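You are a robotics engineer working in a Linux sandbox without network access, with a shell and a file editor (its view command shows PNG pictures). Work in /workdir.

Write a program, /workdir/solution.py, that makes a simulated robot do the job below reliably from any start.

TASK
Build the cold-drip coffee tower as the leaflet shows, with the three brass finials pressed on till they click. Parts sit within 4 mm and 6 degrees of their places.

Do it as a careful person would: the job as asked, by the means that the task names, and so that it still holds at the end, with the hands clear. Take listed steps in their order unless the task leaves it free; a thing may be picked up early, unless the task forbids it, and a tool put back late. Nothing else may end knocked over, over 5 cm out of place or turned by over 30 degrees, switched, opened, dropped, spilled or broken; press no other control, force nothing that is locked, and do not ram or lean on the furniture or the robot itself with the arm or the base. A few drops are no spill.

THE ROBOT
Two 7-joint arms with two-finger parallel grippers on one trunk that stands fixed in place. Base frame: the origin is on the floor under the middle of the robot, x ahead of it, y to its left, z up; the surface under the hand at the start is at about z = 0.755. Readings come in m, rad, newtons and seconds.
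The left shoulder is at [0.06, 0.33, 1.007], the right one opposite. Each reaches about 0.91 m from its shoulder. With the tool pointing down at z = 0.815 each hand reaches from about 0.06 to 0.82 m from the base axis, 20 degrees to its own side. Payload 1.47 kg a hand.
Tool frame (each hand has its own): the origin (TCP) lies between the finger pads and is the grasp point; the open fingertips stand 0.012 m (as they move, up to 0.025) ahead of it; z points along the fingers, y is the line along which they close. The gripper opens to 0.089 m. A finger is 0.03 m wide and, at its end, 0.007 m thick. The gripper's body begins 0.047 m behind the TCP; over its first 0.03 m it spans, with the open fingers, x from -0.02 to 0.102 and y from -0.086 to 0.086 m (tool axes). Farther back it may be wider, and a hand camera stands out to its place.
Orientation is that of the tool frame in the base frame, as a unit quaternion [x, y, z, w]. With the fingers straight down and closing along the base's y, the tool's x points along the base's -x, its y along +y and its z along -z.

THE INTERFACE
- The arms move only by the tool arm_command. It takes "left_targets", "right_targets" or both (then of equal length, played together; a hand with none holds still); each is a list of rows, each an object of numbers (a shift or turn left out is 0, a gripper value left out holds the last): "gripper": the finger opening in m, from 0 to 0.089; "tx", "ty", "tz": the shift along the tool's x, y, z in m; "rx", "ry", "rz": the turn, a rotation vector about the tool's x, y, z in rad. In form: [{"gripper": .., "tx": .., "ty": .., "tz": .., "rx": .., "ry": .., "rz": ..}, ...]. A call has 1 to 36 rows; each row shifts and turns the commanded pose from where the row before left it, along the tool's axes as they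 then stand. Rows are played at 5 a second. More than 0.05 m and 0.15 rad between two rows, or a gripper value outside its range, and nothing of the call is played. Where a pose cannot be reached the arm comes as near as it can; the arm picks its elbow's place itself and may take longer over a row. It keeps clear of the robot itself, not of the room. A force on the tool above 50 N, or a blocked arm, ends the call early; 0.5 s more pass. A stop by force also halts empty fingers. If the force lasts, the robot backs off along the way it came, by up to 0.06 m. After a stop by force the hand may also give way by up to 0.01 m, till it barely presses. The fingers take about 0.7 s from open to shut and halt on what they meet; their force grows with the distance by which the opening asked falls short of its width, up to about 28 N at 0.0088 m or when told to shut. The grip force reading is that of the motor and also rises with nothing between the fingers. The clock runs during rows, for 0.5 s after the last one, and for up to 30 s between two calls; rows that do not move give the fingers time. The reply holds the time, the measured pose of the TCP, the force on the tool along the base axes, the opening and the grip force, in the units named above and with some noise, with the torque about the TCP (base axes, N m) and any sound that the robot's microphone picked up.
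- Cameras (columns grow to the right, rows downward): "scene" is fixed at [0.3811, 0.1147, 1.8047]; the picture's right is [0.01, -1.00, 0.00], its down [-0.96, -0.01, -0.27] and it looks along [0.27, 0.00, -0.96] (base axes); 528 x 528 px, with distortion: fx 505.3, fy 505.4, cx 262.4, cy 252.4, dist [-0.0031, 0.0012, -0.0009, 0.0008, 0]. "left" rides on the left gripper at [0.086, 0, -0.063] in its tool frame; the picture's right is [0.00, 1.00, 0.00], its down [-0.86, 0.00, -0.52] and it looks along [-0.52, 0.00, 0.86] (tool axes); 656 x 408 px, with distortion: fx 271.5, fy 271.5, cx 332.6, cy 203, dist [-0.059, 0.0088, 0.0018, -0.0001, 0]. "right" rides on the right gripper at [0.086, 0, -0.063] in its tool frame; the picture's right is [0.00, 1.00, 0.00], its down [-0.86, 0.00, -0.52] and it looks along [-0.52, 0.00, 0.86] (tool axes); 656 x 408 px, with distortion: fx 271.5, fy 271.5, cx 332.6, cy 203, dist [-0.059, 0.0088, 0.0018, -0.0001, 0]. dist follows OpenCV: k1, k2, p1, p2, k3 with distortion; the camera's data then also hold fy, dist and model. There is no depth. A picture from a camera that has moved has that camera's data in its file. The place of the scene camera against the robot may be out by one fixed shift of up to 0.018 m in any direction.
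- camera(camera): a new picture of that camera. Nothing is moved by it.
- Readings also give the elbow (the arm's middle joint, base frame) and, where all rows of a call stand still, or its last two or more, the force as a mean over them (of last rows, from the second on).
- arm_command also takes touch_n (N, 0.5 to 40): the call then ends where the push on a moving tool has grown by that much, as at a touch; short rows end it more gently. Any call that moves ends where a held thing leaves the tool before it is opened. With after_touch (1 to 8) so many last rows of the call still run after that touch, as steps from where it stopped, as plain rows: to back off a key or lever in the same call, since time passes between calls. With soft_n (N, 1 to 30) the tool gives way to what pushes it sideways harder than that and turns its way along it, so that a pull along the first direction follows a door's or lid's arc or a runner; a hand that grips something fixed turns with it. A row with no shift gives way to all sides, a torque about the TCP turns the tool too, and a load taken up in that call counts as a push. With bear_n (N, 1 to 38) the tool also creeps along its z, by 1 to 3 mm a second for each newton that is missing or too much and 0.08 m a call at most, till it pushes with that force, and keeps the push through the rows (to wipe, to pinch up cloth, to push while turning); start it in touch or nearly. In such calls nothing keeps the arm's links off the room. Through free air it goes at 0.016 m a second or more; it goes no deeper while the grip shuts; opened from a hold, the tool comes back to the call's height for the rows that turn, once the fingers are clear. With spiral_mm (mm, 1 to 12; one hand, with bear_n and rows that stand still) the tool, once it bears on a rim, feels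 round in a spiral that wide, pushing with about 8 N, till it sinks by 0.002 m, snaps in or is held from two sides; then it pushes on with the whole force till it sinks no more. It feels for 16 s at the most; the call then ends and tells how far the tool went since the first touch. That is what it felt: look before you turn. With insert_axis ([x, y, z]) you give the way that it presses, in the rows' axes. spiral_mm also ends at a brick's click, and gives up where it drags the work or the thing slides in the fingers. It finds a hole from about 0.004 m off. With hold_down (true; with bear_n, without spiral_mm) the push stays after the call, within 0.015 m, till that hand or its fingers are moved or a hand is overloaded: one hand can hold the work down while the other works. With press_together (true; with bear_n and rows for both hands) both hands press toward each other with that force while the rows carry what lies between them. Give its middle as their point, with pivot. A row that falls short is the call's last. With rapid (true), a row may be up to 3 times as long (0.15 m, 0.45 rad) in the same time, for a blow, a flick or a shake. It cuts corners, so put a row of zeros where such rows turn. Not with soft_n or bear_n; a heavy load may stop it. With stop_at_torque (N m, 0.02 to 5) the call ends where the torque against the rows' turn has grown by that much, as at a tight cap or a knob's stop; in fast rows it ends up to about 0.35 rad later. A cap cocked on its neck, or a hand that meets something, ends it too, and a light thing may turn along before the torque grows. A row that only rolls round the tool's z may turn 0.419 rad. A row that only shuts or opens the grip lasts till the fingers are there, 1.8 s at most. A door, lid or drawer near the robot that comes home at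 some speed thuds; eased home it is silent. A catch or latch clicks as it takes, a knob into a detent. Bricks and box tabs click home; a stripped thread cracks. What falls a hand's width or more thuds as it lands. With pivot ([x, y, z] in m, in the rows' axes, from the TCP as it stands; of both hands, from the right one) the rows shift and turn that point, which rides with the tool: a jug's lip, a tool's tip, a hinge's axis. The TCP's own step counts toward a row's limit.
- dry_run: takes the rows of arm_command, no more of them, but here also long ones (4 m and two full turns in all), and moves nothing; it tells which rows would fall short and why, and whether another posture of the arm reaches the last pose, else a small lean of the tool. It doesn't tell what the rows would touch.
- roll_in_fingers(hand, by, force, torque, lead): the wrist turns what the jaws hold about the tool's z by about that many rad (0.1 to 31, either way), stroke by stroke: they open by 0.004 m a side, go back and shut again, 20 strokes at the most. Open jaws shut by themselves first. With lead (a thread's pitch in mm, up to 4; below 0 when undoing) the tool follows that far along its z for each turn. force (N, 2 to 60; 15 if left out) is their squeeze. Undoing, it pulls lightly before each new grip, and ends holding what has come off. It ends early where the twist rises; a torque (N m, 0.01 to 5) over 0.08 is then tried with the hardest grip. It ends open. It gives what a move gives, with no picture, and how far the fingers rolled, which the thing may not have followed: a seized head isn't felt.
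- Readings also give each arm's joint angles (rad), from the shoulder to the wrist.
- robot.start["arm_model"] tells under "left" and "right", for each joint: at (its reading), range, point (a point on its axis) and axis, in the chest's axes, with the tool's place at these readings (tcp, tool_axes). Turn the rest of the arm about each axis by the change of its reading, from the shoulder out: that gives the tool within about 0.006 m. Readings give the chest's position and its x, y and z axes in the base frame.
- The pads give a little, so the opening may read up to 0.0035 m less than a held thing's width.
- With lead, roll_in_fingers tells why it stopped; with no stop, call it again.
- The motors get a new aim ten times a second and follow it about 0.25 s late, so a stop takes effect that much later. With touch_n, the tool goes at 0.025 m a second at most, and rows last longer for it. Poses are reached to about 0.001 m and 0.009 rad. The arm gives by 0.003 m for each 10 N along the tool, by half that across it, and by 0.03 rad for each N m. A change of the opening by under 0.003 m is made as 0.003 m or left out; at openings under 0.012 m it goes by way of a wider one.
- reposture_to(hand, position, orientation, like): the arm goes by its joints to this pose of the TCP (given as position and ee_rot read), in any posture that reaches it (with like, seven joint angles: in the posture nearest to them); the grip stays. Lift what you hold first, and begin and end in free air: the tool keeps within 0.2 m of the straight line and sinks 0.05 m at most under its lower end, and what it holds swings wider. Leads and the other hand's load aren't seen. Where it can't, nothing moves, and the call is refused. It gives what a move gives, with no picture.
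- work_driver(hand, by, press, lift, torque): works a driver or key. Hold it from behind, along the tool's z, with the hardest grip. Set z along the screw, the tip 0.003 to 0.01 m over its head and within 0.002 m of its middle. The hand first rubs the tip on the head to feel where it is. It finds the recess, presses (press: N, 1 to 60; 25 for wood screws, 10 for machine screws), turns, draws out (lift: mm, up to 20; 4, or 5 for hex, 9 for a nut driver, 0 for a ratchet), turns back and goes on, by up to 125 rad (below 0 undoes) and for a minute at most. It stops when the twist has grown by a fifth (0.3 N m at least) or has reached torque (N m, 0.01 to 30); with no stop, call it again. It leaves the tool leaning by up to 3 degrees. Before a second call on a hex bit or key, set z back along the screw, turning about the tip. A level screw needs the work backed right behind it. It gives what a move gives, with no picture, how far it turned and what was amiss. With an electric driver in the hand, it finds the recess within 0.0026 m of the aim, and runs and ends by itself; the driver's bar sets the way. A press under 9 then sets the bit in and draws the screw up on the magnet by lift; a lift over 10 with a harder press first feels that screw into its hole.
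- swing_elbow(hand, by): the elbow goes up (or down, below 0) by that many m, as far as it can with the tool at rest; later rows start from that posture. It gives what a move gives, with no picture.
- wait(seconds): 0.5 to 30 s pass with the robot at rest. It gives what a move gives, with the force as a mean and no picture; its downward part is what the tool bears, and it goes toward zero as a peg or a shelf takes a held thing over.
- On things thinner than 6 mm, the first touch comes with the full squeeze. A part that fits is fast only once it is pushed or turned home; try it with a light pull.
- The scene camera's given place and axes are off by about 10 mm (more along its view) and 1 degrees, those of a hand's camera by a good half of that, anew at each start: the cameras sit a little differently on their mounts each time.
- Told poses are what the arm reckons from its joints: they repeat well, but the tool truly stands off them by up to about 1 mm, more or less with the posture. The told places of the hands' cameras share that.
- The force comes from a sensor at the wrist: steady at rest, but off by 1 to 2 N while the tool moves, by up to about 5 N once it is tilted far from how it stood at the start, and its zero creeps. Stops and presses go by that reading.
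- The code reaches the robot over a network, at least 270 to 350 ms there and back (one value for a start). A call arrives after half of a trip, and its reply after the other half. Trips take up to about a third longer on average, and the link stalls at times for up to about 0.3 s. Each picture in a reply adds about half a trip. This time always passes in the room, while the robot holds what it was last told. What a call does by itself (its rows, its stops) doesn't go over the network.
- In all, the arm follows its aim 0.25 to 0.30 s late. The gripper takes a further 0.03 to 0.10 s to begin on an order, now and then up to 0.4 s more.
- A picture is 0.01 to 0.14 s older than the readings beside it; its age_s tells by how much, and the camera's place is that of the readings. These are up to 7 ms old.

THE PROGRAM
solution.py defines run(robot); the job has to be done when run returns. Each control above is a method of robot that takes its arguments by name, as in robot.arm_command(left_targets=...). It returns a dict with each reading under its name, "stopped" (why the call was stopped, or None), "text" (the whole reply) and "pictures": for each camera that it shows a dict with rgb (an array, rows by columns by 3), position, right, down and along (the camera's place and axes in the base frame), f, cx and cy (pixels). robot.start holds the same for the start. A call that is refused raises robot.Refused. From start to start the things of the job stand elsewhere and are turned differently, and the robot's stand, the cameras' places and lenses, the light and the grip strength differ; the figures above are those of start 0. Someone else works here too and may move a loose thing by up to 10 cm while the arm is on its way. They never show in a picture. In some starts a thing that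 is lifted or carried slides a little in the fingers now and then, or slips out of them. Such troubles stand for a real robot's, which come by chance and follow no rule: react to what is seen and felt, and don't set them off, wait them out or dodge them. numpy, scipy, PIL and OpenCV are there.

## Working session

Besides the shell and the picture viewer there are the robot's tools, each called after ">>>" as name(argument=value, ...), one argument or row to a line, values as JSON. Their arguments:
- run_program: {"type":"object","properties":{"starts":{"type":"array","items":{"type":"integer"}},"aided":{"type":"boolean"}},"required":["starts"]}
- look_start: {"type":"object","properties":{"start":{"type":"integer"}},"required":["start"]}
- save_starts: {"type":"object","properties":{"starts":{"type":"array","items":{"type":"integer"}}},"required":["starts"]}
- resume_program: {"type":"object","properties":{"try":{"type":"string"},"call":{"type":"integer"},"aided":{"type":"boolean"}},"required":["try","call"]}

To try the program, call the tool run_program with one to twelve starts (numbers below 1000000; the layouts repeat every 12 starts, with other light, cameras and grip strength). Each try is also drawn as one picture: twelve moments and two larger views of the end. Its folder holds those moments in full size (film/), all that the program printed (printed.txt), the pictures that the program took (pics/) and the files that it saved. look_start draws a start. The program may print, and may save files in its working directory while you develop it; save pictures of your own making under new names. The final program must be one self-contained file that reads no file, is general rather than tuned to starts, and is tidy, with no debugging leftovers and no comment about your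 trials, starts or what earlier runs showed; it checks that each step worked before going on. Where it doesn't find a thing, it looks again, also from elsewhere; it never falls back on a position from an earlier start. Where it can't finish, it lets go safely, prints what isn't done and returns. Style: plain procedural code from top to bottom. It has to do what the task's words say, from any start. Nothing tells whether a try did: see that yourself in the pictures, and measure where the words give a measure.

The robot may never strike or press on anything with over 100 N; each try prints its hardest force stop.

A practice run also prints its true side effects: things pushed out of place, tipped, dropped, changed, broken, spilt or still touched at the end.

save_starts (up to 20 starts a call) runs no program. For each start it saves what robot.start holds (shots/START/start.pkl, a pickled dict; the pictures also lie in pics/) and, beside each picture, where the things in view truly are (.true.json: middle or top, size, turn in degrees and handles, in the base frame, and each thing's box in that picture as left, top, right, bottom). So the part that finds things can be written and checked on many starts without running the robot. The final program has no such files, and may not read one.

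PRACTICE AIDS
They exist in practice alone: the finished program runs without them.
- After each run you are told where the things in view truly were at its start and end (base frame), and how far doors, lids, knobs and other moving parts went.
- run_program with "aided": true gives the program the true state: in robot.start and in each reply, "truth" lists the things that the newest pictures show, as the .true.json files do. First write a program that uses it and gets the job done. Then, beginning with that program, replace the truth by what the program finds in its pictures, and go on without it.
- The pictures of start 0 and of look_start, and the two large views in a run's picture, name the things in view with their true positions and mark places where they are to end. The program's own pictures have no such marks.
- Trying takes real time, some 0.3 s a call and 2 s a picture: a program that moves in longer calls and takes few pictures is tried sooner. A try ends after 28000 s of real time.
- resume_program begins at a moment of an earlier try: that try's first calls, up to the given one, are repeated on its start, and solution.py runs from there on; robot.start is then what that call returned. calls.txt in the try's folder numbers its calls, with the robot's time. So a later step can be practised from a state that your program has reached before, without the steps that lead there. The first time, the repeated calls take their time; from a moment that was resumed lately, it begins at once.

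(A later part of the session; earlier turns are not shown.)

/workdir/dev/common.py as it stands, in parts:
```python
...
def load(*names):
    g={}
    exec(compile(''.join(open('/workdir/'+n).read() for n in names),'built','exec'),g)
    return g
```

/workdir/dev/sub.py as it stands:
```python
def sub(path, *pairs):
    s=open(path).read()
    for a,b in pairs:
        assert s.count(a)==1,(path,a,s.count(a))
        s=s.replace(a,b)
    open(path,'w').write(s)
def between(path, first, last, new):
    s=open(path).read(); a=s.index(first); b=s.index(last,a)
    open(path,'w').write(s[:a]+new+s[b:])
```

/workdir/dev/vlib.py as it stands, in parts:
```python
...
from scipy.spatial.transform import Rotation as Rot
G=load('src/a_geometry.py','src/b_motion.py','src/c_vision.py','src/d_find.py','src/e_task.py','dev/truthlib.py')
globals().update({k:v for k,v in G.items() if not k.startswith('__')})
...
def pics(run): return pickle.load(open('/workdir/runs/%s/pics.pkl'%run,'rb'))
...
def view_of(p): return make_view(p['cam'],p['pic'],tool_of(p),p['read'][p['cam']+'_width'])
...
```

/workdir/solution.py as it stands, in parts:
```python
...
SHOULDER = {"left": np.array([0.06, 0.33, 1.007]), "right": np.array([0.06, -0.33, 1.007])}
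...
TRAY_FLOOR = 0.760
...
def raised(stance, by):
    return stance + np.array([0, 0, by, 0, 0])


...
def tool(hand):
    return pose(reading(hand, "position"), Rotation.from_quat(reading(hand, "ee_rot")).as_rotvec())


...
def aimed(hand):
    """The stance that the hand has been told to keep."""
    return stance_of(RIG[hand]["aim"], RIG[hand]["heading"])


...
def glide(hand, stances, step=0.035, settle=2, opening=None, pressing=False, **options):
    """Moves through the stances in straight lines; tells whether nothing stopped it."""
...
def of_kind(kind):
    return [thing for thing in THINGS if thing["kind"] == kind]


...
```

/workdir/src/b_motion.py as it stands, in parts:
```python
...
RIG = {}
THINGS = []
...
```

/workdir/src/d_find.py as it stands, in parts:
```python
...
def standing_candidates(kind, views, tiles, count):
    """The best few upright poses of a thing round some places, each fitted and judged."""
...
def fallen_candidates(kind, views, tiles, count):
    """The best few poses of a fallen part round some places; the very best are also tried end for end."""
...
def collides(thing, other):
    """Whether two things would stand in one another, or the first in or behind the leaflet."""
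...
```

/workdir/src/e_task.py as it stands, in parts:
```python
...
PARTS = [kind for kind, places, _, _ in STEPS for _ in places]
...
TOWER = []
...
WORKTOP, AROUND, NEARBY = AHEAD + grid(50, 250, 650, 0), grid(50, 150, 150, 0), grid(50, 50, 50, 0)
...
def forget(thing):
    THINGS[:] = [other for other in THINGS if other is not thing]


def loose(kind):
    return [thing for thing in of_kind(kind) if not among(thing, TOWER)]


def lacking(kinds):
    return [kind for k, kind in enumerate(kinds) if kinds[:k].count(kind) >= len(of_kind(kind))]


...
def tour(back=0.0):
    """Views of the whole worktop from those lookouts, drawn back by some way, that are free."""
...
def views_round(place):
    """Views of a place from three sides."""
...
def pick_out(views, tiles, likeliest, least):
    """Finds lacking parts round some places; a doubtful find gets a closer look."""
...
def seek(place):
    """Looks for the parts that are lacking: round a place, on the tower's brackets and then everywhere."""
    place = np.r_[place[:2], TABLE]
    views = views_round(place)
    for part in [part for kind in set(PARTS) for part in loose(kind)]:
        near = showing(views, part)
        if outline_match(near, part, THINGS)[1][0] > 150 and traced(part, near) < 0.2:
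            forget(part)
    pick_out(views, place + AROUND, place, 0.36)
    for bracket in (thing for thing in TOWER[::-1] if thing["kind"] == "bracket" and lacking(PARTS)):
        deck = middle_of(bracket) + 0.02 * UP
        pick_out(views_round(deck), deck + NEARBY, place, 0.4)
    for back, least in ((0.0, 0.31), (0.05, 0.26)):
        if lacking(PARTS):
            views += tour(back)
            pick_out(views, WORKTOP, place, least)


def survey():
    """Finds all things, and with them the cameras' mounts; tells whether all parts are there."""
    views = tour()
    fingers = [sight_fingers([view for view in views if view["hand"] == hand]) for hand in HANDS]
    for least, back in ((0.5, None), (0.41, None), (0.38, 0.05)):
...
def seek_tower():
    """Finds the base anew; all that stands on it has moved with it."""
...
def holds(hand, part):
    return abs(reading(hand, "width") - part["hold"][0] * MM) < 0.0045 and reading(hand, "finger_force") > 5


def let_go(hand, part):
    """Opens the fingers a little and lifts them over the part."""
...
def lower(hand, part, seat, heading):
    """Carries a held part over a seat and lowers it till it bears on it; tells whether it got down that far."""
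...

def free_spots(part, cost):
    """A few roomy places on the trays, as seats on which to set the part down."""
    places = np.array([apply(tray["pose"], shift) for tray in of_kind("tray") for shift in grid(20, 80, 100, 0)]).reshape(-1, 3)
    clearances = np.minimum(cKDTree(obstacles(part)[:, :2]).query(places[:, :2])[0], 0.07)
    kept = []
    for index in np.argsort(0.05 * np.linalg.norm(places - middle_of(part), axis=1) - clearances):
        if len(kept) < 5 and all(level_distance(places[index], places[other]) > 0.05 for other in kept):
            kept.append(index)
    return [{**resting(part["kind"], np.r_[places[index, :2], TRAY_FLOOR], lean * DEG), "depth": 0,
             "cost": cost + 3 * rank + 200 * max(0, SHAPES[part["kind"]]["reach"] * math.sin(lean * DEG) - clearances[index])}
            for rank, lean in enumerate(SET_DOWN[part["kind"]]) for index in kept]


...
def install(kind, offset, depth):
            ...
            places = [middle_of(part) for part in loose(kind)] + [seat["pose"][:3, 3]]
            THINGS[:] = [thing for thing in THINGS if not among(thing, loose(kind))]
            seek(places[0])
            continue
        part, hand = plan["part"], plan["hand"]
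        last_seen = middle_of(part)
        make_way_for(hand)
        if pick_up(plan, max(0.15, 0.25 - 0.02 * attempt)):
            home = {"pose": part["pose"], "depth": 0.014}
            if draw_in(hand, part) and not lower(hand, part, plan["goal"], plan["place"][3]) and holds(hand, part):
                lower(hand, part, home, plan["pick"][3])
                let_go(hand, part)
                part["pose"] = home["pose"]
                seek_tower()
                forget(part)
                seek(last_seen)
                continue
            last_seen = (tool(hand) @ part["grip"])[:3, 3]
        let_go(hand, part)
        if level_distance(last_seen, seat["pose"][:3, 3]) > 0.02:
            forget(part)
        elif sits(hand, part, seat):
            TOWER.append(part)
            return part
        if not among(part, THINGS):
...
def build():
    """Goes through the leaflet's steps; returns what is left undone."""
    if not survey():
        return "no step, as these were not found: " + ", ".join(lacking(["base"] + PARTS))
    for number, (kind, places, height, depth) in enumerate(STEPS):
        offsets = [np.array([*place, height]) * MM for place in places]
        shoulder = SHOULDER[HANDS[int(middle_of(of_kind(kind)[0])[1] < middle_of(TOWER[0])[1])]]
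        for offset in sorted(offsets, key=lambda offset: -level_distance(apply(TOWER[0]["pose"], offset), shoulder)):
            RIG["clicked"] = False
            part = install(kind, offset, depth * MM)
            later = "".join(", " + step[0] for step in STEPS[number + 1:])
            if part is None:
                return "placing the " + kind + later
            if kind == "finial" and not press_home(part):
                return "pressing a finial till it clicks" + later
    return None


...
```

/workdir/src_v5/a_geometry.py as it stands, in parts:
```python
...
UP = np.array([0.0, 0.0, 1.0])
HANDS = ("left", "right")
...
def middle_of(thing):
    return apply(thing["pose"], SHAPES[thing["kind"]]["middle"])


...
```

```bash
cd /workdir; python - <<'EOF'
import sys; sys.path.insert(0,'dev')
from sub import *
sub('src/e_task.py',
('''    for bracket in (thing for thing in TOWER[::-1] if thing["kind"] == "bracket" and lacking(PARTS)):
        deck = middle_of(bracket) + 0.02 * UP
        pick_out(views_round(deck), deck + NEARBY, place, 0.4)
    for back, least in ((0.0, 0.31), (0.05, 0.26)):
        if lacking(PARTS):
            views += tour(back)
            pick_out(views, WORKTOP, place, least)
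''','''    if lacking(PARTS):
        views += tour()
        pick_out(views, WORKTOP, place, 0.31)
    for deck in [middle_of(thing) + 0.02 * UP for thing in TOWER[::-1] if thing["kind"] == "bracket"]:
        if lacking(PARTS):
            pick_out(views_round(deck), deck + NEARBY, place, 0.42)
    if lacking(PARTS):
        pick_out(views + tour(0.05), WORKTOP, place, 0.26)
'''),
('''round a place, on the tower's brackets and then everywhere."""''','''round a place, all over the worktop and on the tower's brackets."""'''))
EOF
cat > dev/q6.py <<'EOF'
"false finds on the brackets"
from vlib import *
for run in sys.argv[1:]:
    P=pics(run); L=open('/workdir/runs/%s/log.txt'%run).read().splitlines(); last=[]
    for l in L:
        if l.split()[1]=='pic': last.append(int(l.split()[2]))
        if ' sits ' in l and "', '" in l and 'True' in l:
            S=[P[k] for k in last[-3:]]; p=P[min(last[-1]+1,len(P)-1)]
            for h in HANDS: RIG[h]={'mount':[q for q in P if q['cam']==h][-1]['mount']}
            THINGS[:]=p['things']; TOWER[:]=[t for t,w in zip(THINGS,p['tower']) if w]; V=[view_of(q) for q in S]; out=[]
            for b in [t for t in TOWER if t['kind']=='bracket']:
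                deck=middle_of(b)+.02*UP
                for kind in ('finial','nozzle','pale post','lid','filter'):
                    C=[c for c in standing_candidates(kind,V,deck+NEARBY,4)+fallen_candidates(kind,V,deck+NEARBY,5) if not any(collides(c,o) for o in THINGS)]
                    out.append('%s %.2f'%(kind,max([c['agreement'] for c in C],default=0)))
            print(run[4:],l.split()[2],' '.join(out),flush=True)
EOF
grep -l "sits.*', '" runs/01[345]*/brief.txt | tr '\n' ' '; cd dev; export OMP_NUM_THREADS=1; (timeout 500 python q6.py 014_start230 014_start233 > /tmp/q6a.txt 2>&1 &); timeout 500 python q6.py 015_start234 $(cd ../runs; grep -l "sits.*', '" 013*/brief.txt | cut -d/ -f1); cat /tmp/q6a.txt
```

```text
runs/013_start204/brief.txt runs/013_start218/brief.txt runs/013_start223/brief.txt runs/014_start230/brief.txt runs/014_start233/brief.txt runs/015_start234/brief.txt start234 finial#14 finial 0.00 nozzle 0.00 pale post 0.00 lid 0.00 filter 0.00 finial 0.00 nozzle 0.00 pale post 0.00 lid 0.18 filter 0.20
start204 finial#13 finial 0.00 nozzle 0.00 pale post 0.00 lid 0.00 filter 0.32 finial 0.00 nozzle 0.00 pale post 0.00 lid 0.10 filter 0.26
start218 dark 
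start223 finial#14 finial 0.03 nozzle 0.00 pale post 0.00 lid 0.00 filter 0.00 finial 0.00 nozzle -0.05 pale post 0.00 lid 0.09 filter 0.17
start230 finial#13 finial 0.00 nozzle 0.00 pale post 0.00 lid 0.00 filter 0.23 finial 0.00 nozzle 0.08 pale post 0.00 lid 0.14 filter 0.28
start230 finial#14 finial 0.10 nozzle 0.00 pale post 0.00 lid 0.00 filter 0.00 finial 0.00 nozzle 0.00 pale post -0.13 lid 0.00 filter 0.26
start233 finial#14 finial 0.07 nozzle 0.00 pale post 0.00 lid 0.00 filter 0.00 finial 0.00 nozzle 0.00 pale post 0.00 lid 0.00 filter 0.00
```

```bash
cd /workdir; python - <<'EOF'
import sys; sys.path.insert(0,'dev')
from sub import *
sub('src/e_task.py',
('''def free_spots(part, cost):
''','''def put_back(hand, part, home, heading):
    """Sets a held part down where it was taken or, failing that, on whatever lies below it."""
    if not lower(hand, part, {"pose": home, "depth": 0.014}, heading) and holds(hand, part):
        glide(hand, [raised(aimed(hand), TRAY_FLOOR - aimed(hand)[2])], step=0.005, settle=0, touch_n=4)
    part["pose"] = tool(hand) @ part["grip"]
    let_go(hand, part)


def free_spots(part, cost):
'''),
('''            home = {"pose": part["pose"], "depth": 0.014}
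''','''            home = part["pose"]
'''),
('''                lower(hand, part, home, plan["pick"][3])
                let_go(hand, part)
                part["pose"] = home["pose"]
                seek_tower()
                forget(part)
                seek(last_seen)
''','''                put_back(hand, part, home, plan["pick"][3])
                seek_tower()
                forget(part)
                seek(middle_of(part))
'''),
('''        shoulder = SHOULDER[HANDS[int(middle_of(of_kind(kind)[0])[1] < middle_of(TOWER[0])[1])]]
''','''        leftward = sum(middle_of(part)[1] - middle_of(TOWER[0])[1] for part in loose(kind))
        shoulder = SHOULDER["left" if leftward > 0 else "right"]
'''))
EOF
dev/build.sh dev; OMP_NUM_THREADS=1 timeout 200 python dev/mock2.py 4 2>&1 | head -5 | cut -c1-150; dev/build.sh; python -m pyflakes solution.py 2>&1 | head; awk 'length>140' solution.py | wc -l; sed -n '/^def install/,/^def pressing_stance/p' solution.py
```

```text
1746 solution.py
The tower is built and its three finials have clicked.

real 65 s
64.77722764015198 510.9999999999863
  40.8 == carafe#1 right open 76.0 pick [ 659. -151.  809.] [50. 12.] place [623.  49. 829.] [34. 12.] seat cost 0.0 1.0 s
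1512 solution.py
python3.13: No module named pyflakes
2
def install(kind, offset, depth):
    """Brings a part of a kind to its seat, given from the tower's base; returns the part once it sits there."""
    for attempt in range(10):
        seat = {"pose": TOWER[0]["pose"] @ pose(offset), "depth": depth, "cost": 0, "on tower": True}
        plan = choose(kind, seat, attempt)
        if not plan:
            places = [middle_of(part) for part in loose(kind)] + [seat["pose"][:3, 3]]
            THINGS[:] = [thing for thing in THINGS if not among(thing, loose(kind))]
            seek(places[0])
            continue
        part, hand = plan["part"], plan["hand"]
        last_seen = middle_of(part)
        make_way_for(hand)
        if pick_up(plan, max(0.15, 0.25 - 0.02 * attempt)):
            home = part["pose"]
            if draw_in(hand, part) and not lower(hand, part, plan["goal"], plan["place"][3]) and holds(hand, part):
                put_back(hand, part, home, plan["pick"][3])
                seek_tower()
                forget(part)
                seek(middle_of(part))
                continue
            last_seen = (tool(hand) @ part["grip"])[:3, 3]
        let_go(hand, part)
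        if level_distance(last_seen, seat["pose"][:3, 3]) > 0.02:
            forget(part)
        elif sits(hand, part, seat):
            TOWER.append(part)
            return part
        if not among(part, THINGS):
            travel(hand, raised(aimed(hand), max(0, 0.92 - aimed(hand)[2])))
            seek(last_seen)
    return None


def pressing_stance(finial, heading, tilt):
```

```bash
cd /workdir; rm -rf src_v5; cp -r src src_v5; cp solution.py /tmp/solution_v5.py; md5sum solution.py; grep -c -E "pickle|truth|note\(" solution.py
```

```text
6acb384da44f8a0b26d048eff507fe46  solution.py
0
```

>>> run_program(
  starts=[300,301,302,303,304,305,306,307,308,309,310,311],
)

```text
start 300: the program ran to its end; ended at 777 s after 302 calls; force stops 0; side effects: none; picture: runs/016_start300/film.png
truly, at the start (base frame, m): tower base middle [0.677, 0.092, 0.775], turned -93.0 degrees; dark post middle [0.684, 0.523, 0.822], turned -89.0 degrees; pale post middle [0.735, 0.472, 0.818], turned -89.0 degrees; dark post middle [0.687, 0.418, 0.822], turned -89.0 degrees; pale post middle [0.737, 0.374, 0.818], turned -89.0 degrees; dark post middle [0.689, 0.328, 0.822], turned -89.0 degrees; pale post middle [0.739, 0.284, 0.818], turned -89.0 degrees; tower bracket middle [0.584, 0.466, 0.765], turned -89.0 degrees; tower bracket middle [0.611, 0.349, 0.765], turned -29.0 degrees; amber carafe middle [0.713, -0.115, 0.801], turned -92.0 degrees; coffee chamber middle [0.71, -0.205, 0.794], turned -92.0 degrees; ceramic filter middle [0.578, -0.116, 0.793], turned -92.0 degrees; drip nozzle middle [0.779, -0.202, 0.775], turned -89.0 degrees; water reservoir middle [0.708, -0.295, 0.803], turned -92.0 degrees; reservoir lid middle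 [0.573, -0.296, 0.773], turned -92.0 degrees; brass finial middle [0.634, -0.158, 0.773], turned -92.0 degrees
truly, at the end (base frame, m): tower base middle [0.677, 0.092, 0.775], turned -93.0 degrees; dark post middle [0.648, 0.15, 0.841], turned -145.0 degrees; pale post middle [0.648, 0.15, 0.947], turned -135.0 degrees; dark post middle [0.641, 0.038, 0.841], turned -110.0 degrees; pale post middle [0.641, 0.038, 0.947], turned -115.0 degrees; dark post middle [0.741, 0.088, 0.841], turned -138.0 degrees; pale post middle [0.741, 0.088, 0.947], turned -128.0 degrees; tower bracket middle [0.693, 0.091, 0.986], turned -93.0 degrees; tower bracket middle [0.67, 0.107, 0.884], turned 27.0 degrees; amber carafe middle [0.677, 0.092, 0.82], turned -11.0 degrees; coffee chamber middle [0.677, 0.093, 0.911], turned 3.0 degrees; ceramic filter middle [0.676, 0.092, 0.926], turned -47.0 degrees; drip nozzle middle [0.677, 0.092, 0.989], turned -35.0 degrees; water reservoir middle [0.677, 0.092, 1.039], turned -107.0 degrees; reservoir lid middle [0.677, 0.092, 1.088], turned 3.0 degrees; brass finial middle [0.741, 0.088, 1.004], turned -140.0 degrees
The tower is built and its three finials have clicked.

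start 301: the program ran to its end; ended at 744 s after 291 calls; force stops 0; side effects: none; picture: runs/016_start301/film.png
truly, at the start (base frame, m): tower base middle [0.677, -0.034, 0.775], turned -97.0 degrees; dark post middle [0.679, 0.369, 0.822], turned -87.0 degrees; pale post middle [0.731, 0.319, 0.818], turned -87.0 degrees; dark post middle [0.685, 0.264, 0.822], turned -87.0 degrees; pale post middle [0.736, 0.222, 0.818], turned -87.0 degrees; dark post middle [0.69, 0.174, 0.822], turned -87.0 degrees; pale post middle [0.742, 0.132, 0.818], turned -87.0 degrees; tower bracket middle [0.58, 0.309, 0.765], turned -87.0 degrees; tower bracket middle [0.611, 0.192, 0.765], turned -27.0 degrees; amber carafe middle [0.71, -0.25, 0.801], turned -90.0 degrees; coffee chamber middle [0.71, -0.34, 0.794], turned -90.0 degrees; ceramic filter middle [0.575, -0.255, 0.793], turned -90.0 degrees; drip nozzle middle [0.657, -0.498, 0.775], turned -119.0 degrees; water reservoir middle [0.71, -0.43, 0.803], turned -90.0 degrees; reservoir lid middle [0.575, -0.435, 0.773], turned -90.0 degrees; brass finial middle [0.632, -0.295, 0.773], turned -90.0 degrees
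truly, at the end (base frame, m): tower base middle [0.677, -0.034, 0.775], turned -97.0 degrees; dark post middle [0.651, 0.024, 0.841], turned -124.0 degrees; pale post middle [0.651, 0.025, 0.947], turned -134.0 degrees; dark post middle [0.639, -0.086, 0.841], turned -133.0 degrees; pale post middle [0.639, -0.086, 0.947], turned -153.0 degrees; dark post middle [0.741, -0.042, 0.841], turned -135.0 degrees; pale post middle [0.741, -0.042, 0.947], turned -136.0 degrees; tower bracket middle [0.694, -0.036, 0.986], turned -96.0 degrees; tower bracket middle [0.67, -0.019, 0.884], turned 23.0 degrees; amber carafe middle [0.677, -0.035, 0.82], turned -114.0 degrees; coffee chamber middle [0.677, -0.035, 0.911], turned -25.0 degrees; ceramic filter middle [0.677, -0.034, 0.926], turned -45.0 degrees; drip nozzle middle [0.678, -0.035, 0.989], turned -133.0 degrees; water reservoir middle [0.677, -0.034, 1.039], turned -105.0 degrees; reservoir lid middle [0.677, -0.035, 1.088], turned 5.0 degrees; brass finial middle [0.741, -0.042, 1.004], turned -137.0 degrees
The tower is built and its three finials have clicked.

start 302: the program ran to its end; ended at 701 s after 271 calls; force stops 0; side effects: none; picture: runs/016_start302/film.png
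truly, at the start (base frame, m): tower base middle [0.606, 0.007, 0.775], turned -91.0 degrees; dark post middle [0.641, 0.439, 0.822], turned -93.0 degrees; pale post middle [0.687, 0.384, 0.818], turned -93.0 degrees; dark post middle [0.635, 0.334, 0.822], turned -93.0 degrees; pale post middle [0.681, 0.287, 0.818], turned -93.0 degrees; dark post middle [0.629, 0.244, 0.822], turned -93.0 degrees; pale post middle [0.676, 0.197, 0.818], turned -93.0 degrees; tower bracket middle [0.536, 0.391, 0.765], turned -93.0 degrees; tower bracket middle [0.553, 0.272, 0.765], turned -33.0 degrees; amber carafe middle [0.66, -0.2, 0.801], turned -90.0 degrees; coffee chamber middle [0.66, -0.29, 0.794], turned -90.0 degrees; ceramic filter middle [0.525, -0.205, 0.793], turned -90.0 degrees; drip nozzle middle [0.432, -0.247, 0.775], turned 96.0 degrees; water reservoir middle [0.66, -0.38, 0.803], turned -90.0 degrees; reservoir lid middle [0.525, -0.385, 0.773], turned -90.0 degrees; brass finial middle [0.582, -0.245, 0.773], turned -90.0 degrees
truly, at the end (base frame, m): tower base middle [0.606, 0.007, 0.775], turned -91.0 degrees; dark post middle [0.576, 0.063, 0.841], turned -151.0 degrees; pale post middle [0.575, 0.064, 0.947], turned -121.0 degrees; dark post middle [0.573, -0.048, 0.841], turned -180.0 degrees; pale post middle [0.573, -0.048, 0.947], turned -130.0 degrees; dark post middle [0.671, 0.006, 0.841], turned -131.0 degrees; pale post middle [0.671, 0.006, 0.947], turned -61.0 degrees; tower bracket middle [0.623, 0.007, 0.986], turned -91.0 degrees; tower bracket middle [0.599, 0.021, 0.884], turned 29.0 degrees; amber carafe middle [0.607, 0.006, 0.82], turned -108.0 degrees; coffee chamber middle [0.607, 0.007, 0.911], turned -19.0 degrees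; ceramic filter middle [0.607, 0.007, 0.926], turned -98.0 degrees; drip nozzle middle [0.607, 0.006, 0.989], turned -170.0 degrees; water reservoir middle [0.607, 0.007, 1.039], turned -9.0 degrees; reservoir lid middle [0.607, 0.008, 1.088], turned 11.0 degrees; brass finial middle [0.671, 0.006, 1.004], turned -131.0 degrees
The tower is built and its three finials have clicked.

start 303: the program ran to its end; ended at 713 s after 277 calls; force stops 0; side effects: none; picture: runs/016_start303/film.png
truly, at the start (base frame, m): tower base middle [0.611, -0.031, 0.775], turned -86.0 degrees; dark post middle [0.643, 0.372, 0.822], turned -96.0 degrees; pale post middle [0.686, 0.315, 0.818], turned -96.0 degrees; dark post middle [0.631, 0.268, 0.822], turned -96.0 degrees; pale post middle [0.675, 0.218, 0.818], turned -96.0 degrees; dark post middle [0.621, 0.179, 0.822], turned -96.0 degrees; pale post middle [0.665, 0.128, 0.818], turned -96.0 degrees; tower bracket middle [0.535, 0.33, 0.765], turned -96.0 degrees; tower bracket middle [0.546, 0.21, 0.765], turned -36.0 degrees; amber carafe middle [0.66, -0.25, 0.801], turned -90.0 degrees; coffee chamber middle [0.66, -0.34, 0.794], turned -90.0 degrees; ceramic filter middle [0.525, -0.255, 0.793], turned -90.0 degrees; drip nozzle middle [0.48, -0.302, 0.778], turned -70.0 degrees; water reservoir middle [0.66, -0.43, 0.803], turned -90.0 degrees; reservoir lid middle [0.525, -0.435, 0.773], turned -90.0 degrees; brass finial middle [0.582, -0.295, 0.773], turned -90.0 degrees
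truly, at the end (base frame, m): tower base middle [0.611, -0.031, 0.775], turned -86.0 degrees; dark post middle [0.575, 0.023, 0.841], turned -117.0 degrees; pale post middle [0.575, 0.023, 0.947], turned -127.0 degrees; dark post middle [0.583, -0.089, 0.841], turned 175.0 degrees; pale post middle [0.583, -0.089, 0.947], turned -86.0 degrees; dark post middle [0.675, -0.026, 0.841], turned -146.0 degrees; pale post middle [0.676, -0.026, 0.947], turned -156.0 degrees; tower bracket middle [0.627, -0.03, 0.986], turned -86.0 degrees; tower bracket middle [0.602, -0.017, 0.884], turned 34.0 degrees; amber carafe middle [0.611, -0.031, 0.82], turned -111.0 degrees; coffee chamber middle [0.61, -0.031, 0.911], turned -21.0 degrees; ceramic filter middle [0.611, -0.03, 0.926], turned -42.0 degrees; drip nozzle middle [0.611, -0.031, 0.989], turned -76.0 degrees; water reservoir middle [0.611, -0.03, 1.039], turned -102.0 degrees; reservoir lid middle [0.612, -0.03, 1.088], turned -112.0 degrees; brass finial middle [0.676, -0.026, 1.004], turned -134.0 degrees
The tower is built and its three finials have clicked.

start 304: the program ran to its end; ended at 711 s after 272 calls; force stops 0; side effects: none; picture: runs/016_start304/film.png
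truly, at the start (base frame, m): tower base middle [0.625, 0.049, 0.775], turned -86.0 degrees; dark post middle [0.646, 0.465, 0.822], turned -93.0 degrees; pale post middle [0.692, 0.41, 0.818], turned -93.0 degrees; dark post middle [0.641, 0.36, 0.822], turned -93.0 degrees; pale post middle [0.688, 0.313, 0.818], turned -93.0 degrees; dark post middle [0.636, 0.27, 0.822], turned -93.0 degrees; pale post middle [0.683, 0.223, 0.818], turned -93.0 degrees; tower bracket middle [0.542, 0.416, 0.765], turned -93.0 degrees; tower bracket middle [0.56, 0.297, 0.765], turned -33.0 degrees; amber carafe middle [0.66, -0.15, 0.801], turned -90.0 degrees; coffee chamber middle [0.66, -0.24, 0.794], turned -90.0 degrees; ceramic filter middle [0.525, -0.155, 0.793], turned -90.0 degrees; drip nozzle middle [0.752, -0.282, 0.775], turned -50.0 degrees; water reservoir middle [0.66, -0.33, 0.803], turned -90.0 degrees; reservoir lid middle [0.525, -0.335, 0.773], turned -90.0 degrees; brass finial middle [0.582, -0.195, 0.773], turned -90.0 degrees
truly, at the end (base frame, m): tower base middle [0.625, 0.049, 0.775], turned -86.0 degrees; dark post middle [0.588, 0.102, 0.841], turned -136.0 degrees; pale post middle [0.588, 0.103, 0.947], turned -125.0 degrees; dark post middle [0.596, -0.008, 0.841], turned 171.0 degrees; pale post middle [0.597, -0.009, 0.947], turned -125.0 degrees; dark post middle [0.689, 0.054, 0.841], turned -126.0 degrees; pale post middle [0.689, 0.054, 0.947], turned -147.0 degrees; tower bracket middle [0.641, 0.051, 0.986], turned -86.0 degrees; tower bracket middle [0.616, 0.063, 0.884], turned 34.0 degrees; amber carafe middle [0.624, 0.05, 0.82], turned -106.0 degrees; coffee chamber middle [0.624, 0.05, 0.911], turned -12.0 degrees; ceramic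 filter middle [0.623, 0.049, 0.926], turned -66.0 degrees; drip nozzle middle [0.625, 0.05, 0.989], turned -56.0 degrees; water reservoir middle [0.625, 0.05, 1.039], turned -6.0 degrees; reservoir lid middle [0.625, 0.05, 1.088], turned 4.0 degrees; brass finial middle [0.689, 0.054, 1.004], turned -128.0 degrees
The tower is built and its three finials have clicked.

start 305: the program ran to its end; ended at 1165 s after 381 calls; force stops 0; side effects: none; picture: runs/016_start305/film.png
truly, at the start (base frame, m): tower base middle [0.605, -0.023, 0.775], turned -95.0 degrees; dark post middle [0.64, 0.414, 0.822], turned -94.0 degrees; pale post middle [0.686, 0.359, 0.818], turned -94.0 degrees; dark post middle [0.634, 0.309, 0.822], turned -94.0 degrees; pale post middle [0.68, 0.261, 0.818], turned -94.0 degrees; dark post middle [0.628, 0.22, 0.822], turned -94.0 degrees; pale post middle [0.674, 0.172, 0.818], turned -94.0 degrees; tower bracket middle [0.536, 0.367, 0.765], turned -94.0 degrees; tower bracket middle [0.552, 0.247, 0.765], turned -34.0 degrees; amber carafe middle [0.66, -0.2, 0.801], turned -90.0 degrees; coffee chamber middle [0.66, -0.29, 0.794], turned -90.0 degrees; ceramic filter middle [0.525, -0.205, 0.793], turned -90.0 degrees; drip nozzle middle [0.433, -0.358, 0.775], turned 149.0 degrees; water reservoir middle [0.66, -0.38, 0.803], turned -90.0 degrees; reservoir lid middle [0.525, -0.385, 0.773], turned -90.0 degrees; brass finial middle [0.582, -0.245, 0.773], turned -90.0 degrees
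truly, at the end (base frame, m): tower base middle [0.605, -0.023, 0.775], turned -95.0 degrees; dark post middle [0.577, 0.036, 0.841], turned -153.0 degrees; pale post middle [0.568, -0.075, 0.947], turned -133.0 degrees; dark post middle [0.568, -0.075, 0.841], turned -82.0 degrees; pale post middle [0.669, -0.029, 0.947], turned -164.0 degrees; dark post middle [0.669, -0.029, 0.841], turned -154.0 degrees; pale post middle [0.577, 0.036, 0.947], turned -35.0 degrees; tower bracket middle [0.621, -0.024, 0.986], turned -95.0 degrees; tower bracket middle [0.598, -0.008, 0.884], turned 25.0 degrees; amber carafe middle [0.605, -0.023, 0.82], turned -120.0 degrees; coffee chamber middle [0.605, -0.022, 0.911], turned -72.0 degrees; ceramic filter middle [0.605, -0.022, 0.926], turned -90.0 degrees; drip nozzle middle [0.604, -0.023, 0.989], turned 118.0 degrees; water reservoir middle [0.604, -0.023, 1.039], turned -11.0 degrees; reservoir lid middle [0.605, -0.023, 1.088], turned 9.0 degrees; brass finial middle [0.669, -0.029, 1.004], turned -124.0 degrees
The tower is built and its three finials have clicked.

start 306: the program ran to its end; ended at 720 s after 283 calls; force stops 0; side effects: none; picture: runs/016_start306/film.png
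truly, at the start (base frame, m): tower base middle [0.65, 0.102, 0.775], turned -100.0 degrees; dark post middle [0.673, 0.522, 0.822], turned -85.0 degrees; pale post middle [0.727, 0.475, 0.818], turned -85.0 degrees; dark post middle [0.683, 0.418, 0.822], turned -85.0 degrees; pale post middle [0.736, 0.377, 0.818], turned -85.0 degrees; dark post middle [0.691, 0.328, 0.822], turned -85.0 degrees; pale post middle [0.744, 0.288, 0.818], turned -85.0 degrees; tower bracket middle [0.577, 0.459, 0.765], turned -85.0 degrees; tower bracket middle [0.611, 0.344, 0.765], turned -25.0 degrees; amber carafe middle [0.717, -0.119, 0.801], turned -94.0 degrees; coffee chamber middle [0.71, -0.209, 0.794], turned -94.0 degrees; ceramic filter middle [0.582, -0.114, 0.793], turned -94.0 degrees; drip nozzle middle [0.534, -0.368, 0.775], turned -81.0 degrees; water reservoir middle [0.704, -0.298, 0.803], turned -94.0 degrees; reservoir lid middle [0.569, -0.293, 0.773], turned -94.0 degrees; brass finial middle [0.636, -0.158, 0.773], turned -94.0 degrees
truly, at the end (base frame, m): tower base middle [0.65, 0.102, 0.775], turned -100.0 degrees; dark post middle [0.628, 0.162, 0.841], turned -151.0 degrees; pale post middle [0.628, 0.162, 0.947], turned -111.0 degrees; dark post middle [0.608, 0.053, 0.841], turned -112.0 degrees; pale post middle [0.608, 0.053, 0.947], turned -112.0 degrees; dark post middle [0.713, 0.09, 0.841], turned -135.0 degrees; pale post middle [0.713, 0.09, 0.947], turned -135.0 degrees; tower bracket middle [0.666, 0.099, 0.986], turned -100.0 degrees; tower bracket middle [0.645, 0.117, 0.884], turned 20.0 degrees; amber carafe middle [0.65, 0.102, 0.82], turned -108.0 degrees; coffee chamber middle [0.65, 0.102, 0.911], turned -18.0 degrees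; ceramic filter middle [0.649, 0.103, 0.926], turned 2.0 degrees; drip nozzle middle [0.65, 0.102, 0.989], turned 17.0 degrees; water reservoir middle [0.65, 0.102, 1.039], turned -108.0 degrees; reservoir lid middle [0.65, 0.103, 1.088], turned 12.0 degrees; brass finial middle [0.713, 0.09, 1.004], turned -132.0 degrees
The tower is built and its three finials have clicked.

start 307: the program ran to its end; ended at 721 s after 280 calls; force stops 0; side effects: none; picture: runs/016_start307/film.png
truly, at the start (base frame, m): tower base middle [0.589, -0.027, 0.775], turned -82.0 degrees; dark post middle [0.634, 0.373, 0.822], turned -90.0 degrees; pale post middle [0.684, 0.321, 0.818], turned -90.0 degrees; dark post middle [0.635, 0.268, 0.822], turned -90.0 degrees; pale post middle [0.685, 0.223, 0.818], turned -90.0 degrees; dark post middle [0.636, 0.178, 0.822], turned -90.0 degrees; pale post middle [0.685, 0.133, 0.818], turned -90.0 degrees; tower bracket middle [0.533, 0.318, 0.765], turned -90.0 degrees; tower bracket middle [0.558, 0.2, 0.765], turned -30.0 degrees; amber carafe middle [0.67, -0.254, 0.801], turned -91.0 degrees; coffee chamber middle [0.669, -0.344, 0.794], turned -91.0 degrees; ceramic filter middle [0.535, -0.257, 0.793], turned -91.0 degrees; drip nozzle middle [0.417, -0.395, 0.775], turned -124.0 degrees; water reservoir middle [0.667, -0.434, 0.803], turned -91.0 degrees; reservoir lid middle [0.532, -0.437, 0.773], turned -91.0 degrees; brass finial middle [0.591, -0.298, 0.773], turned -91.0 degrees
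truly, at the end (base frame, m): tower base middle [0.589, -0.027, 0.775], turned -82.0 degrees; dark post middle [0.549, 0.023, 0.841], turned -122.0 degrees; pale post middle [0.549, 0.023, 0.947], turned -121.0 degrees; dark post middle [0.565, -0.087, 0.841], turned -179.0 degrees; pale post middle [0.565, -0.087, 0.947], turned -119.0 degrees; dark post middle [0.652, -0.018, 0.841], turned -100.0 degrees; pale post middle [0.653, -0.018, 0.947], turned -130.0 degrees; tower bracket middle [0.605, -0.025, 0.986], turned -82.0 degrees; tower bracket middle [0.579, -0.015, 0.884], turned 38.0 degrees; amber carafe middle [0.59, -0.027, 0.82], turned -111.0 degrees; coffee chamber middle [0.589, -0.028, 0.911], turned -19.0 degrees; ceramic filter middle [0.589, -0.027, 0.926], turned 19.0 degrees; drip nozzle middle [0.589, -0.027, 0.989], turned -155.0 degrees; water reservoir middle [0.589, -0.027, 1.039], turned -31.0 degrees; reservoir lid middle [0.589, -0.027, 1.088], turned -111.0 degrees; brass finial middle [0.653, -0.018, 1.004], turned -133.0 degrees
The tower is built and its three finials have clicked.

start 308: the program ran to its end; ended at 758 s after 291 calls; force stops 0; side effects: none; picture: runs/016_start308/film.png
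truly, at the start (base frame, m): tower base middle [0.576, 0.093, 0.775], turned -90.0 degrees; dark post middle [0.644, 0.515, 0.822], turned -97.0 degrees; pale post middle [0.686, 0.457, 0.818], turned -97.0 degrees; dark post middle [0.631, 0.411, 0.822], turned -97.0 degrees; pale post middle [0.673, 0.36, 0.818], turned -97.0 degrees; dark post middle [0.619, 0.322, 0.822], turned -97.0 degrees; pale post middle [0.662, 0.271, 0.818], turned -97.0 degrees; tower bracket middle [0.536, 0.475, 0.765], turned -97.0 degrees; tower bracket middle [0.545, 0.355, 0.765], turned -37.0 degrees; amber carafe middle [0.66, -0.1, 0.801], turned -90.0 degrees; coffee chamber middle [0.66, -0.19, 0.794], turned -90.0 degrees; ceramic filter middle [0.525, -0.105, 0.793], turned -90.0 degrees; drip nozzle middle [0.451, -0.282, 0.775], turned 38.0 degrees; water reservoir middle [0.66, -0.28, 0.803], turned -90.0 degrees; reservoir lid middle [0.525, -0.285, 0.773], turned -90.0 degrees; brass finial middle [0.582, -0.145, 0.773], turned -90.0 degrees
truly, at the end (base frame, m): tower base middle [0.576, 0.093, 0.775], turned -90.0 degrees; dark post middle [0.544, 0.149, 0.841], turned -137.0 degrees; pale post middle [0.544, 0.149, 0.947], turned -128.0 degrees; dark post middle [0.544, 0.038, 0.841], turned -168.0 degrees; pale post middle [0.544, 0.038, 0.947], turned -132.0 degrees; dark post middle [0.641, 0.093, 0.841], turned -122.0 degrees; pale post middle [0.641, 0.093, 0.947], turned -120.0 degrees; tower bracket middle [0.593, 0.094, 0.986], turned -90.0 degrees; tower bracket middle [0.569, 0.079, 0.884], turned 150.0 degrees; amber carafe middle [0.577, 0.093, 0.82], turned -100.0 degrees; coffee chamber middle [0.577, 0.094, 0.911], turned -11.0 degrees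; ceramic filter middle [0.577, 0.094, 0.926], turned -171.0 degrees; drip nozzle middle [0.577, 0.094, 0.989], turned 7.0 degrees; water reservoir middle [0.577, 0.094, 1.039], turned 0.0 degrees; reservoir lid middle [0.578, 0.094, 1.088], turned -1.0 degrees; brass finial middle [0.641, 0.093, 1.004], turned -133.0 degrees
The tower is built and its three finials have clicked.

start 309: the program ran to its end; ended at 741 s after 289 calls; force stops 0; side effects: none; picture: runs/016_start309/film.png
truly, at the start (base frame, m): tower base middle [0.611, 0.088, 0.775], turned -88.0 degrees; dark post middle [0.638, 0.515, 0.822], turned -90.0 degrees; pale post middle [0.687, 0.463, 0.818], turned -90.0 degrees; dark post middle [0.638, 0.41, 0.822], turned -90.0 degrees; pale post middle [0.687, 0.365, 0.818], turned -90.0 degrees; dark post middle [0.638, 0.32, 0.822], turned -90.0 degrees; pale post middle [0.687, 0.275, 0.818], turned -90.0 degrees; tower bracket middle [0.536, 0.461, 0.765], turned -90.0 degrees; tower bracket middle [0.56, 0.343, 0.765], turned -30.0 degrees; amber carafe middle [0.66, -0.1, 0.801], turned -90.0 degrees; coffee chamber middle [0.66, -0.19, 0.794], turned -90.0 degrees; ceramic filter middle [0.525, -0.105, 0.793], turned -90.0 degrees; drip nozzle middle [0.433, -0.262, 0.775], turned 18.0 degrees; water reservoir middle [0.66, -0.28, 0.803], turned -90.0 degrees; reservoir lid middle [0.525, -0.285, 0.773], turned -90.0 degrees; brass finial middle [0.582, -0.145, 0.773], turned -90.0 degrees
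truly, at the end (base frame, m): tower base middle [0.611, 0.088, 0.775], turned -88.0 degrees; dark post middle [0.577, 0.143, 0.841], turned -149.0 degrees; pale post middle [0.577, 0.143, 0.947], turned -120.0 degrees; dark post middle [0.581, 0.032, 0.841], turned -169.0 degrees; pale post middle [0.581, 0.031, 0.947], turned -112.0 degrees; dark post middle [0.675, 0.091, 0.841], turned -92.0 degrees; pale post middle [0.675, 0.091, 0.947], turned -111.0 degrees; tower bracket middle [0.627, 0.089, 0.986], turned -88.0 degrees; tower bracket middle [0.602, 0.102, 0.884], turned 32.0 degrees; amber carafe middle [0.611, 0.088, 0.82], turned -102.0 degrees; coffee chamber middle [0.611, 0.089, 0.911], turned -13.0 degrees; ceramic filter middle [0.611, 0.089, 0.926], turned -48.0 degrees; drip nozzle middle [0.611, 0.089, 0.989], turned 106.0 degrees; water reservoir middle [0.611, 0.089, 1.039], turned -3.0 degrees; reservoir lid middle [0.611, 0.089, 1.088], turned -3.0 degrees; brass finial middle [0.675, 0.091, 1.004], turned -126.0 degrees
The tower is built and its three finials have clicked.

start 310: the program ran to its end; ended at 824 s after 317 calls; force stops 0; side effects: none; picture: runs/016_start310/film.png
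truly, at the start (base frame, m): tower base middle [0.667, 0.132, 0.775], turned -87.0 degrees; dark post middle [0.68, 0.571, 0.822], turned -88.0 degrees; pale post middle [0.731, 0.521, 0.818], turned -88.0 degrees; dark post middle [0.684, 0.466, 0.822], turned -88.0 degrees; pale post middle [0.735, 0.423, 0.818], turned -88.0 degrees; dark post middle [0.688, 0.376, 0.822], turned -88.0 degrees; pale post middle [0.739, 0.333, 0.818], turned -88.0 degrees; tower bracket middle [0.58, 0.512, 0.765], turned -88.0 degrees; tower bracket middle [0.609, 0.395, 0.765], turned -28.0 degrees; amber carafe middle [0.719, -0.063, 0.801], turned -91.0 degrees; coffee chamber middle [0.717, -0.153, 0.794], turned -91.0 degrees; ceramic filter middle [0.584, -0.066, 0.793], turned -91.0 degrees; drip nozzle middle [0.499, -0.127, 0.775], turned -155.0 degrees; water reservoir middle [0.715, -0.243, 0.803], turned -91.0 degrees; reservoir lid middle [0.58, -0.246, 0.773], turned -91.0 degrees; brass finial middle [0.64, -0.107, 0.773], turned -91.0 degrees
truly, at the end (base frame, m): tower base middle [0.667, 0.132, 0.775], turned -87.0 degrees; dark post middle [0.633, 0.186, 0.841], turned -136.0 degrees; pale post middle [0.633, 0.187, 0.947], turned -132.0 degrees; dark post middle [0.638, 0.075, 0.841], turned -102.0 degrees; pale post middle [0.638, 0.075, 0.947], turned -122.0 degrees; dark post middle [0.732, 0.135, 0.841], turned -73.0 degrees; pale post middle [0.732, 0.135, 0.947], turned -143.0 degrees; tower bracket middle [0.684, 0.133, 0.986], turned -87.0 degrees; tower bracket middle [0.66, 0.118, 0.884], turned 153.0 degrees; amber carafe middle [0.668, 0.131, 0.82], turned -34.0 degrees; coffee chamber middle [0.667, 0.133, 0.911], turned -24.0 degrees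; ceramic filter middle [0.668, 0.133, 0.926], turned -124.0 degrees; drip nozzle middle [0.668, 0.133, 0.989], turned 87.0 degrees; water reservoir middle [0.668, 0.134, 1.039], turned -14.0 degrees; reservoir lid middle [0.667, 0.133, 1.088], turned -6.0 degrees; brass finial middle [0.732, 0.135, 1.004], turned -136.0 degrees
The tower is built and its three finials have clicked.

start 311: the program ran to its end; ended at 727 s after 271 calls; force stops 0; side effects: none; picture: runs/016_start311/film.png
truly, at the start (base frame, m): tower base middle [0.603, 0.109, 0.775], turned -93.0 degrees; dark post middle [0.623, 0.519, 0.822], turned -86.0 degrees; pale post middle [0.676, 0.471, 0.818], turned -86.0 degrees; dark post middle [0.631, 0.414, 0.822], turned -86.0 degrees; pale post middle [0.684, 0.373, 0.818], turned -86.0 degrees; dark post middle [0.638, 0.324, 0.822], turned -86.0 degrees; pale post middle [0.691, 0.283, 0.818], turned -86.0 degrees; tower bracket middle [0.526, 0.457, 0.765], turned -86.0 degrees; tower bracket middle [0.559, 0.341, 0.765], turned -26.0 degrees; amber carafe middle [0.66, -0.1, 0.801], turned -90.0 degrees; coffee chamber middle [0.66, -0.19, 0.794], turned -90.0 degrees; ceramic filter middle [0.525, -0.105, 0.793], turned -90.0 degrees; drip nozzle middle [0.638, -0.351, 0.775], turned 52.0 degrees; water reservoir middle [0.66, -0.28, 0.803], turned -90.0 degrees; reservoir lid middle [0.525, -0.285, 0.773], turned -90.0 degrees; brass finial middle [0.582, -0.145, 0.773], turned -90.0 degrees
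truly, at the end (base frame, m): tower base middle [0.603, 0.109, 0.775], turned -93.0 degrees; dark post middle [0.574, 0.166, 0.841], turned -143.0 degrees; pale post middle [0.574, 0.166, 0.947], turned -113.0 degrees; dark post middle [0.568, 0.055, 0.841], turned -84.0 degrees; pale post middle [0.568, 0.055, 0.947], turned -114.0 degrees; dark post middle [0.667, 0.105, 0.841], turned -106.0 degrees; pale post middle [0.667, 0.105, 0.947], turned -105.0 degrees; tower bracket middle [0.594, 0.095, 0.986], turned 147.0 degrees; tower bracket middle [0.596, 0.124, 0.884], turned 27.0 degrees; amber carafe middle [0.603, 0.108, 0.82], turned -101.0 degrees; coffee chamber middle [0.603, 0.11, 0.911], turned -11.0 degrees; ceramic filter middle [0.603, 0.11, 0.926], turned -101.0 degrees; drip nozzle middle [0.603, 0.109, 0.989], turned 39.0 degrees; water reservoir middle [0.603, 0.109, 1.039], turned -1.0 degrees; reservoir lid middle [0.603, 0.11, 1.088], turned -1.0 degrees; brass finial middle [0.667, 0.105, 1.004], turned -124.0 degrees
The tower is built and its three finials have clicked.
```

```bash
cd /workdir; ls runs/016_start305 runs/016_start305/film; ls runs/016_start305/pics | tail -4; ls runs/016_start305/pics | wc -l; tail -3 runs/016_start305/calls.txt; for s in 300 301 302 303 304 305 306 307 308 309 310 311; do echo -n "$s: $(grep -c camera runs/016_start$s/calls.txt)  "; done; echo; python -c "
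import json,glob
f=sorted(glob.glob('runs/016_start305/pics/*.json'))[-1]; print(f, json.load(open(f)).keys())"
```

```text
runs/016_start305:
calls.txt
film
film.png
pics
printed.txt
solution.py

runs/016_start305/film:
00_0s.png
01_26s.png
02_52s.png
03_126s.png
04_165s.png
05_211s.png
06_292s.png
07_365s.png
08_475s.png
09_791s.png
10_991s.png
11_1165s.png
421_right.json
421_right.png
425_right.json
425_right.png
234
379 1157.1 s camera
380 1162.4 s arm_command
381 1164.3 s reposture_to
300: 88  301: 87  302: 83  303: 83  304: 83  305: 114  306: 83  307: 87  308: 88  309: 88  310: 88  311: 83  
runs/016_start305/pics/425_right.json dict_keys(['position', 'right', 'down', 'along', 'f', 'cx', 'cy', 'fy', 'dist', 'model', 'age_s'])
```

```bash
cd /workdir; python - <<'EOF'
import cv2,glob,json,numpy as np
tiles=[]
for s in range(300,312):
    f=sorted(glob.glob(f'runs/016_start{s}/pics/*.png'))
    f=[x for x in f if 'scene' not in x][-1]
    im=cv2.imread(f); im=im[0:408,90:570]; im=cv2.resize(im,(400,340),interpolation=cv2.INTER_AREA)
    cv2.putText(im,str(s),(4,18),0,.6,(0,0,255),2); tiles.append(im)
cv2.imwrite('v/end_hand.png',np.vstack([np.hstack(tiles[i:i+4]) for i in (0,4,8)]))
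tiles=[]
for s in range(300,312):
    im=cv2.imread(sorted(glob.glob(f'runs/016_start{s}/film/*.png'))[-1]); h,w=im.shape[:2]
    im=cv2.resize(im[int(.27*h):int(.72*h),int(.28*w):int(.78*w)],(400,360),interpolation=cv2.INTER_CUBIC)
    cv2.putText(im,str(s),(4,18),0,.6,(0,0,255),2); tiles.append(im)
cv2.imwrite('v/end_scene.png',np.vstack([np.hstack(tiles[i:i+4]) for i in (0,4,8)]))
EOF
```

```text
(no output)
```

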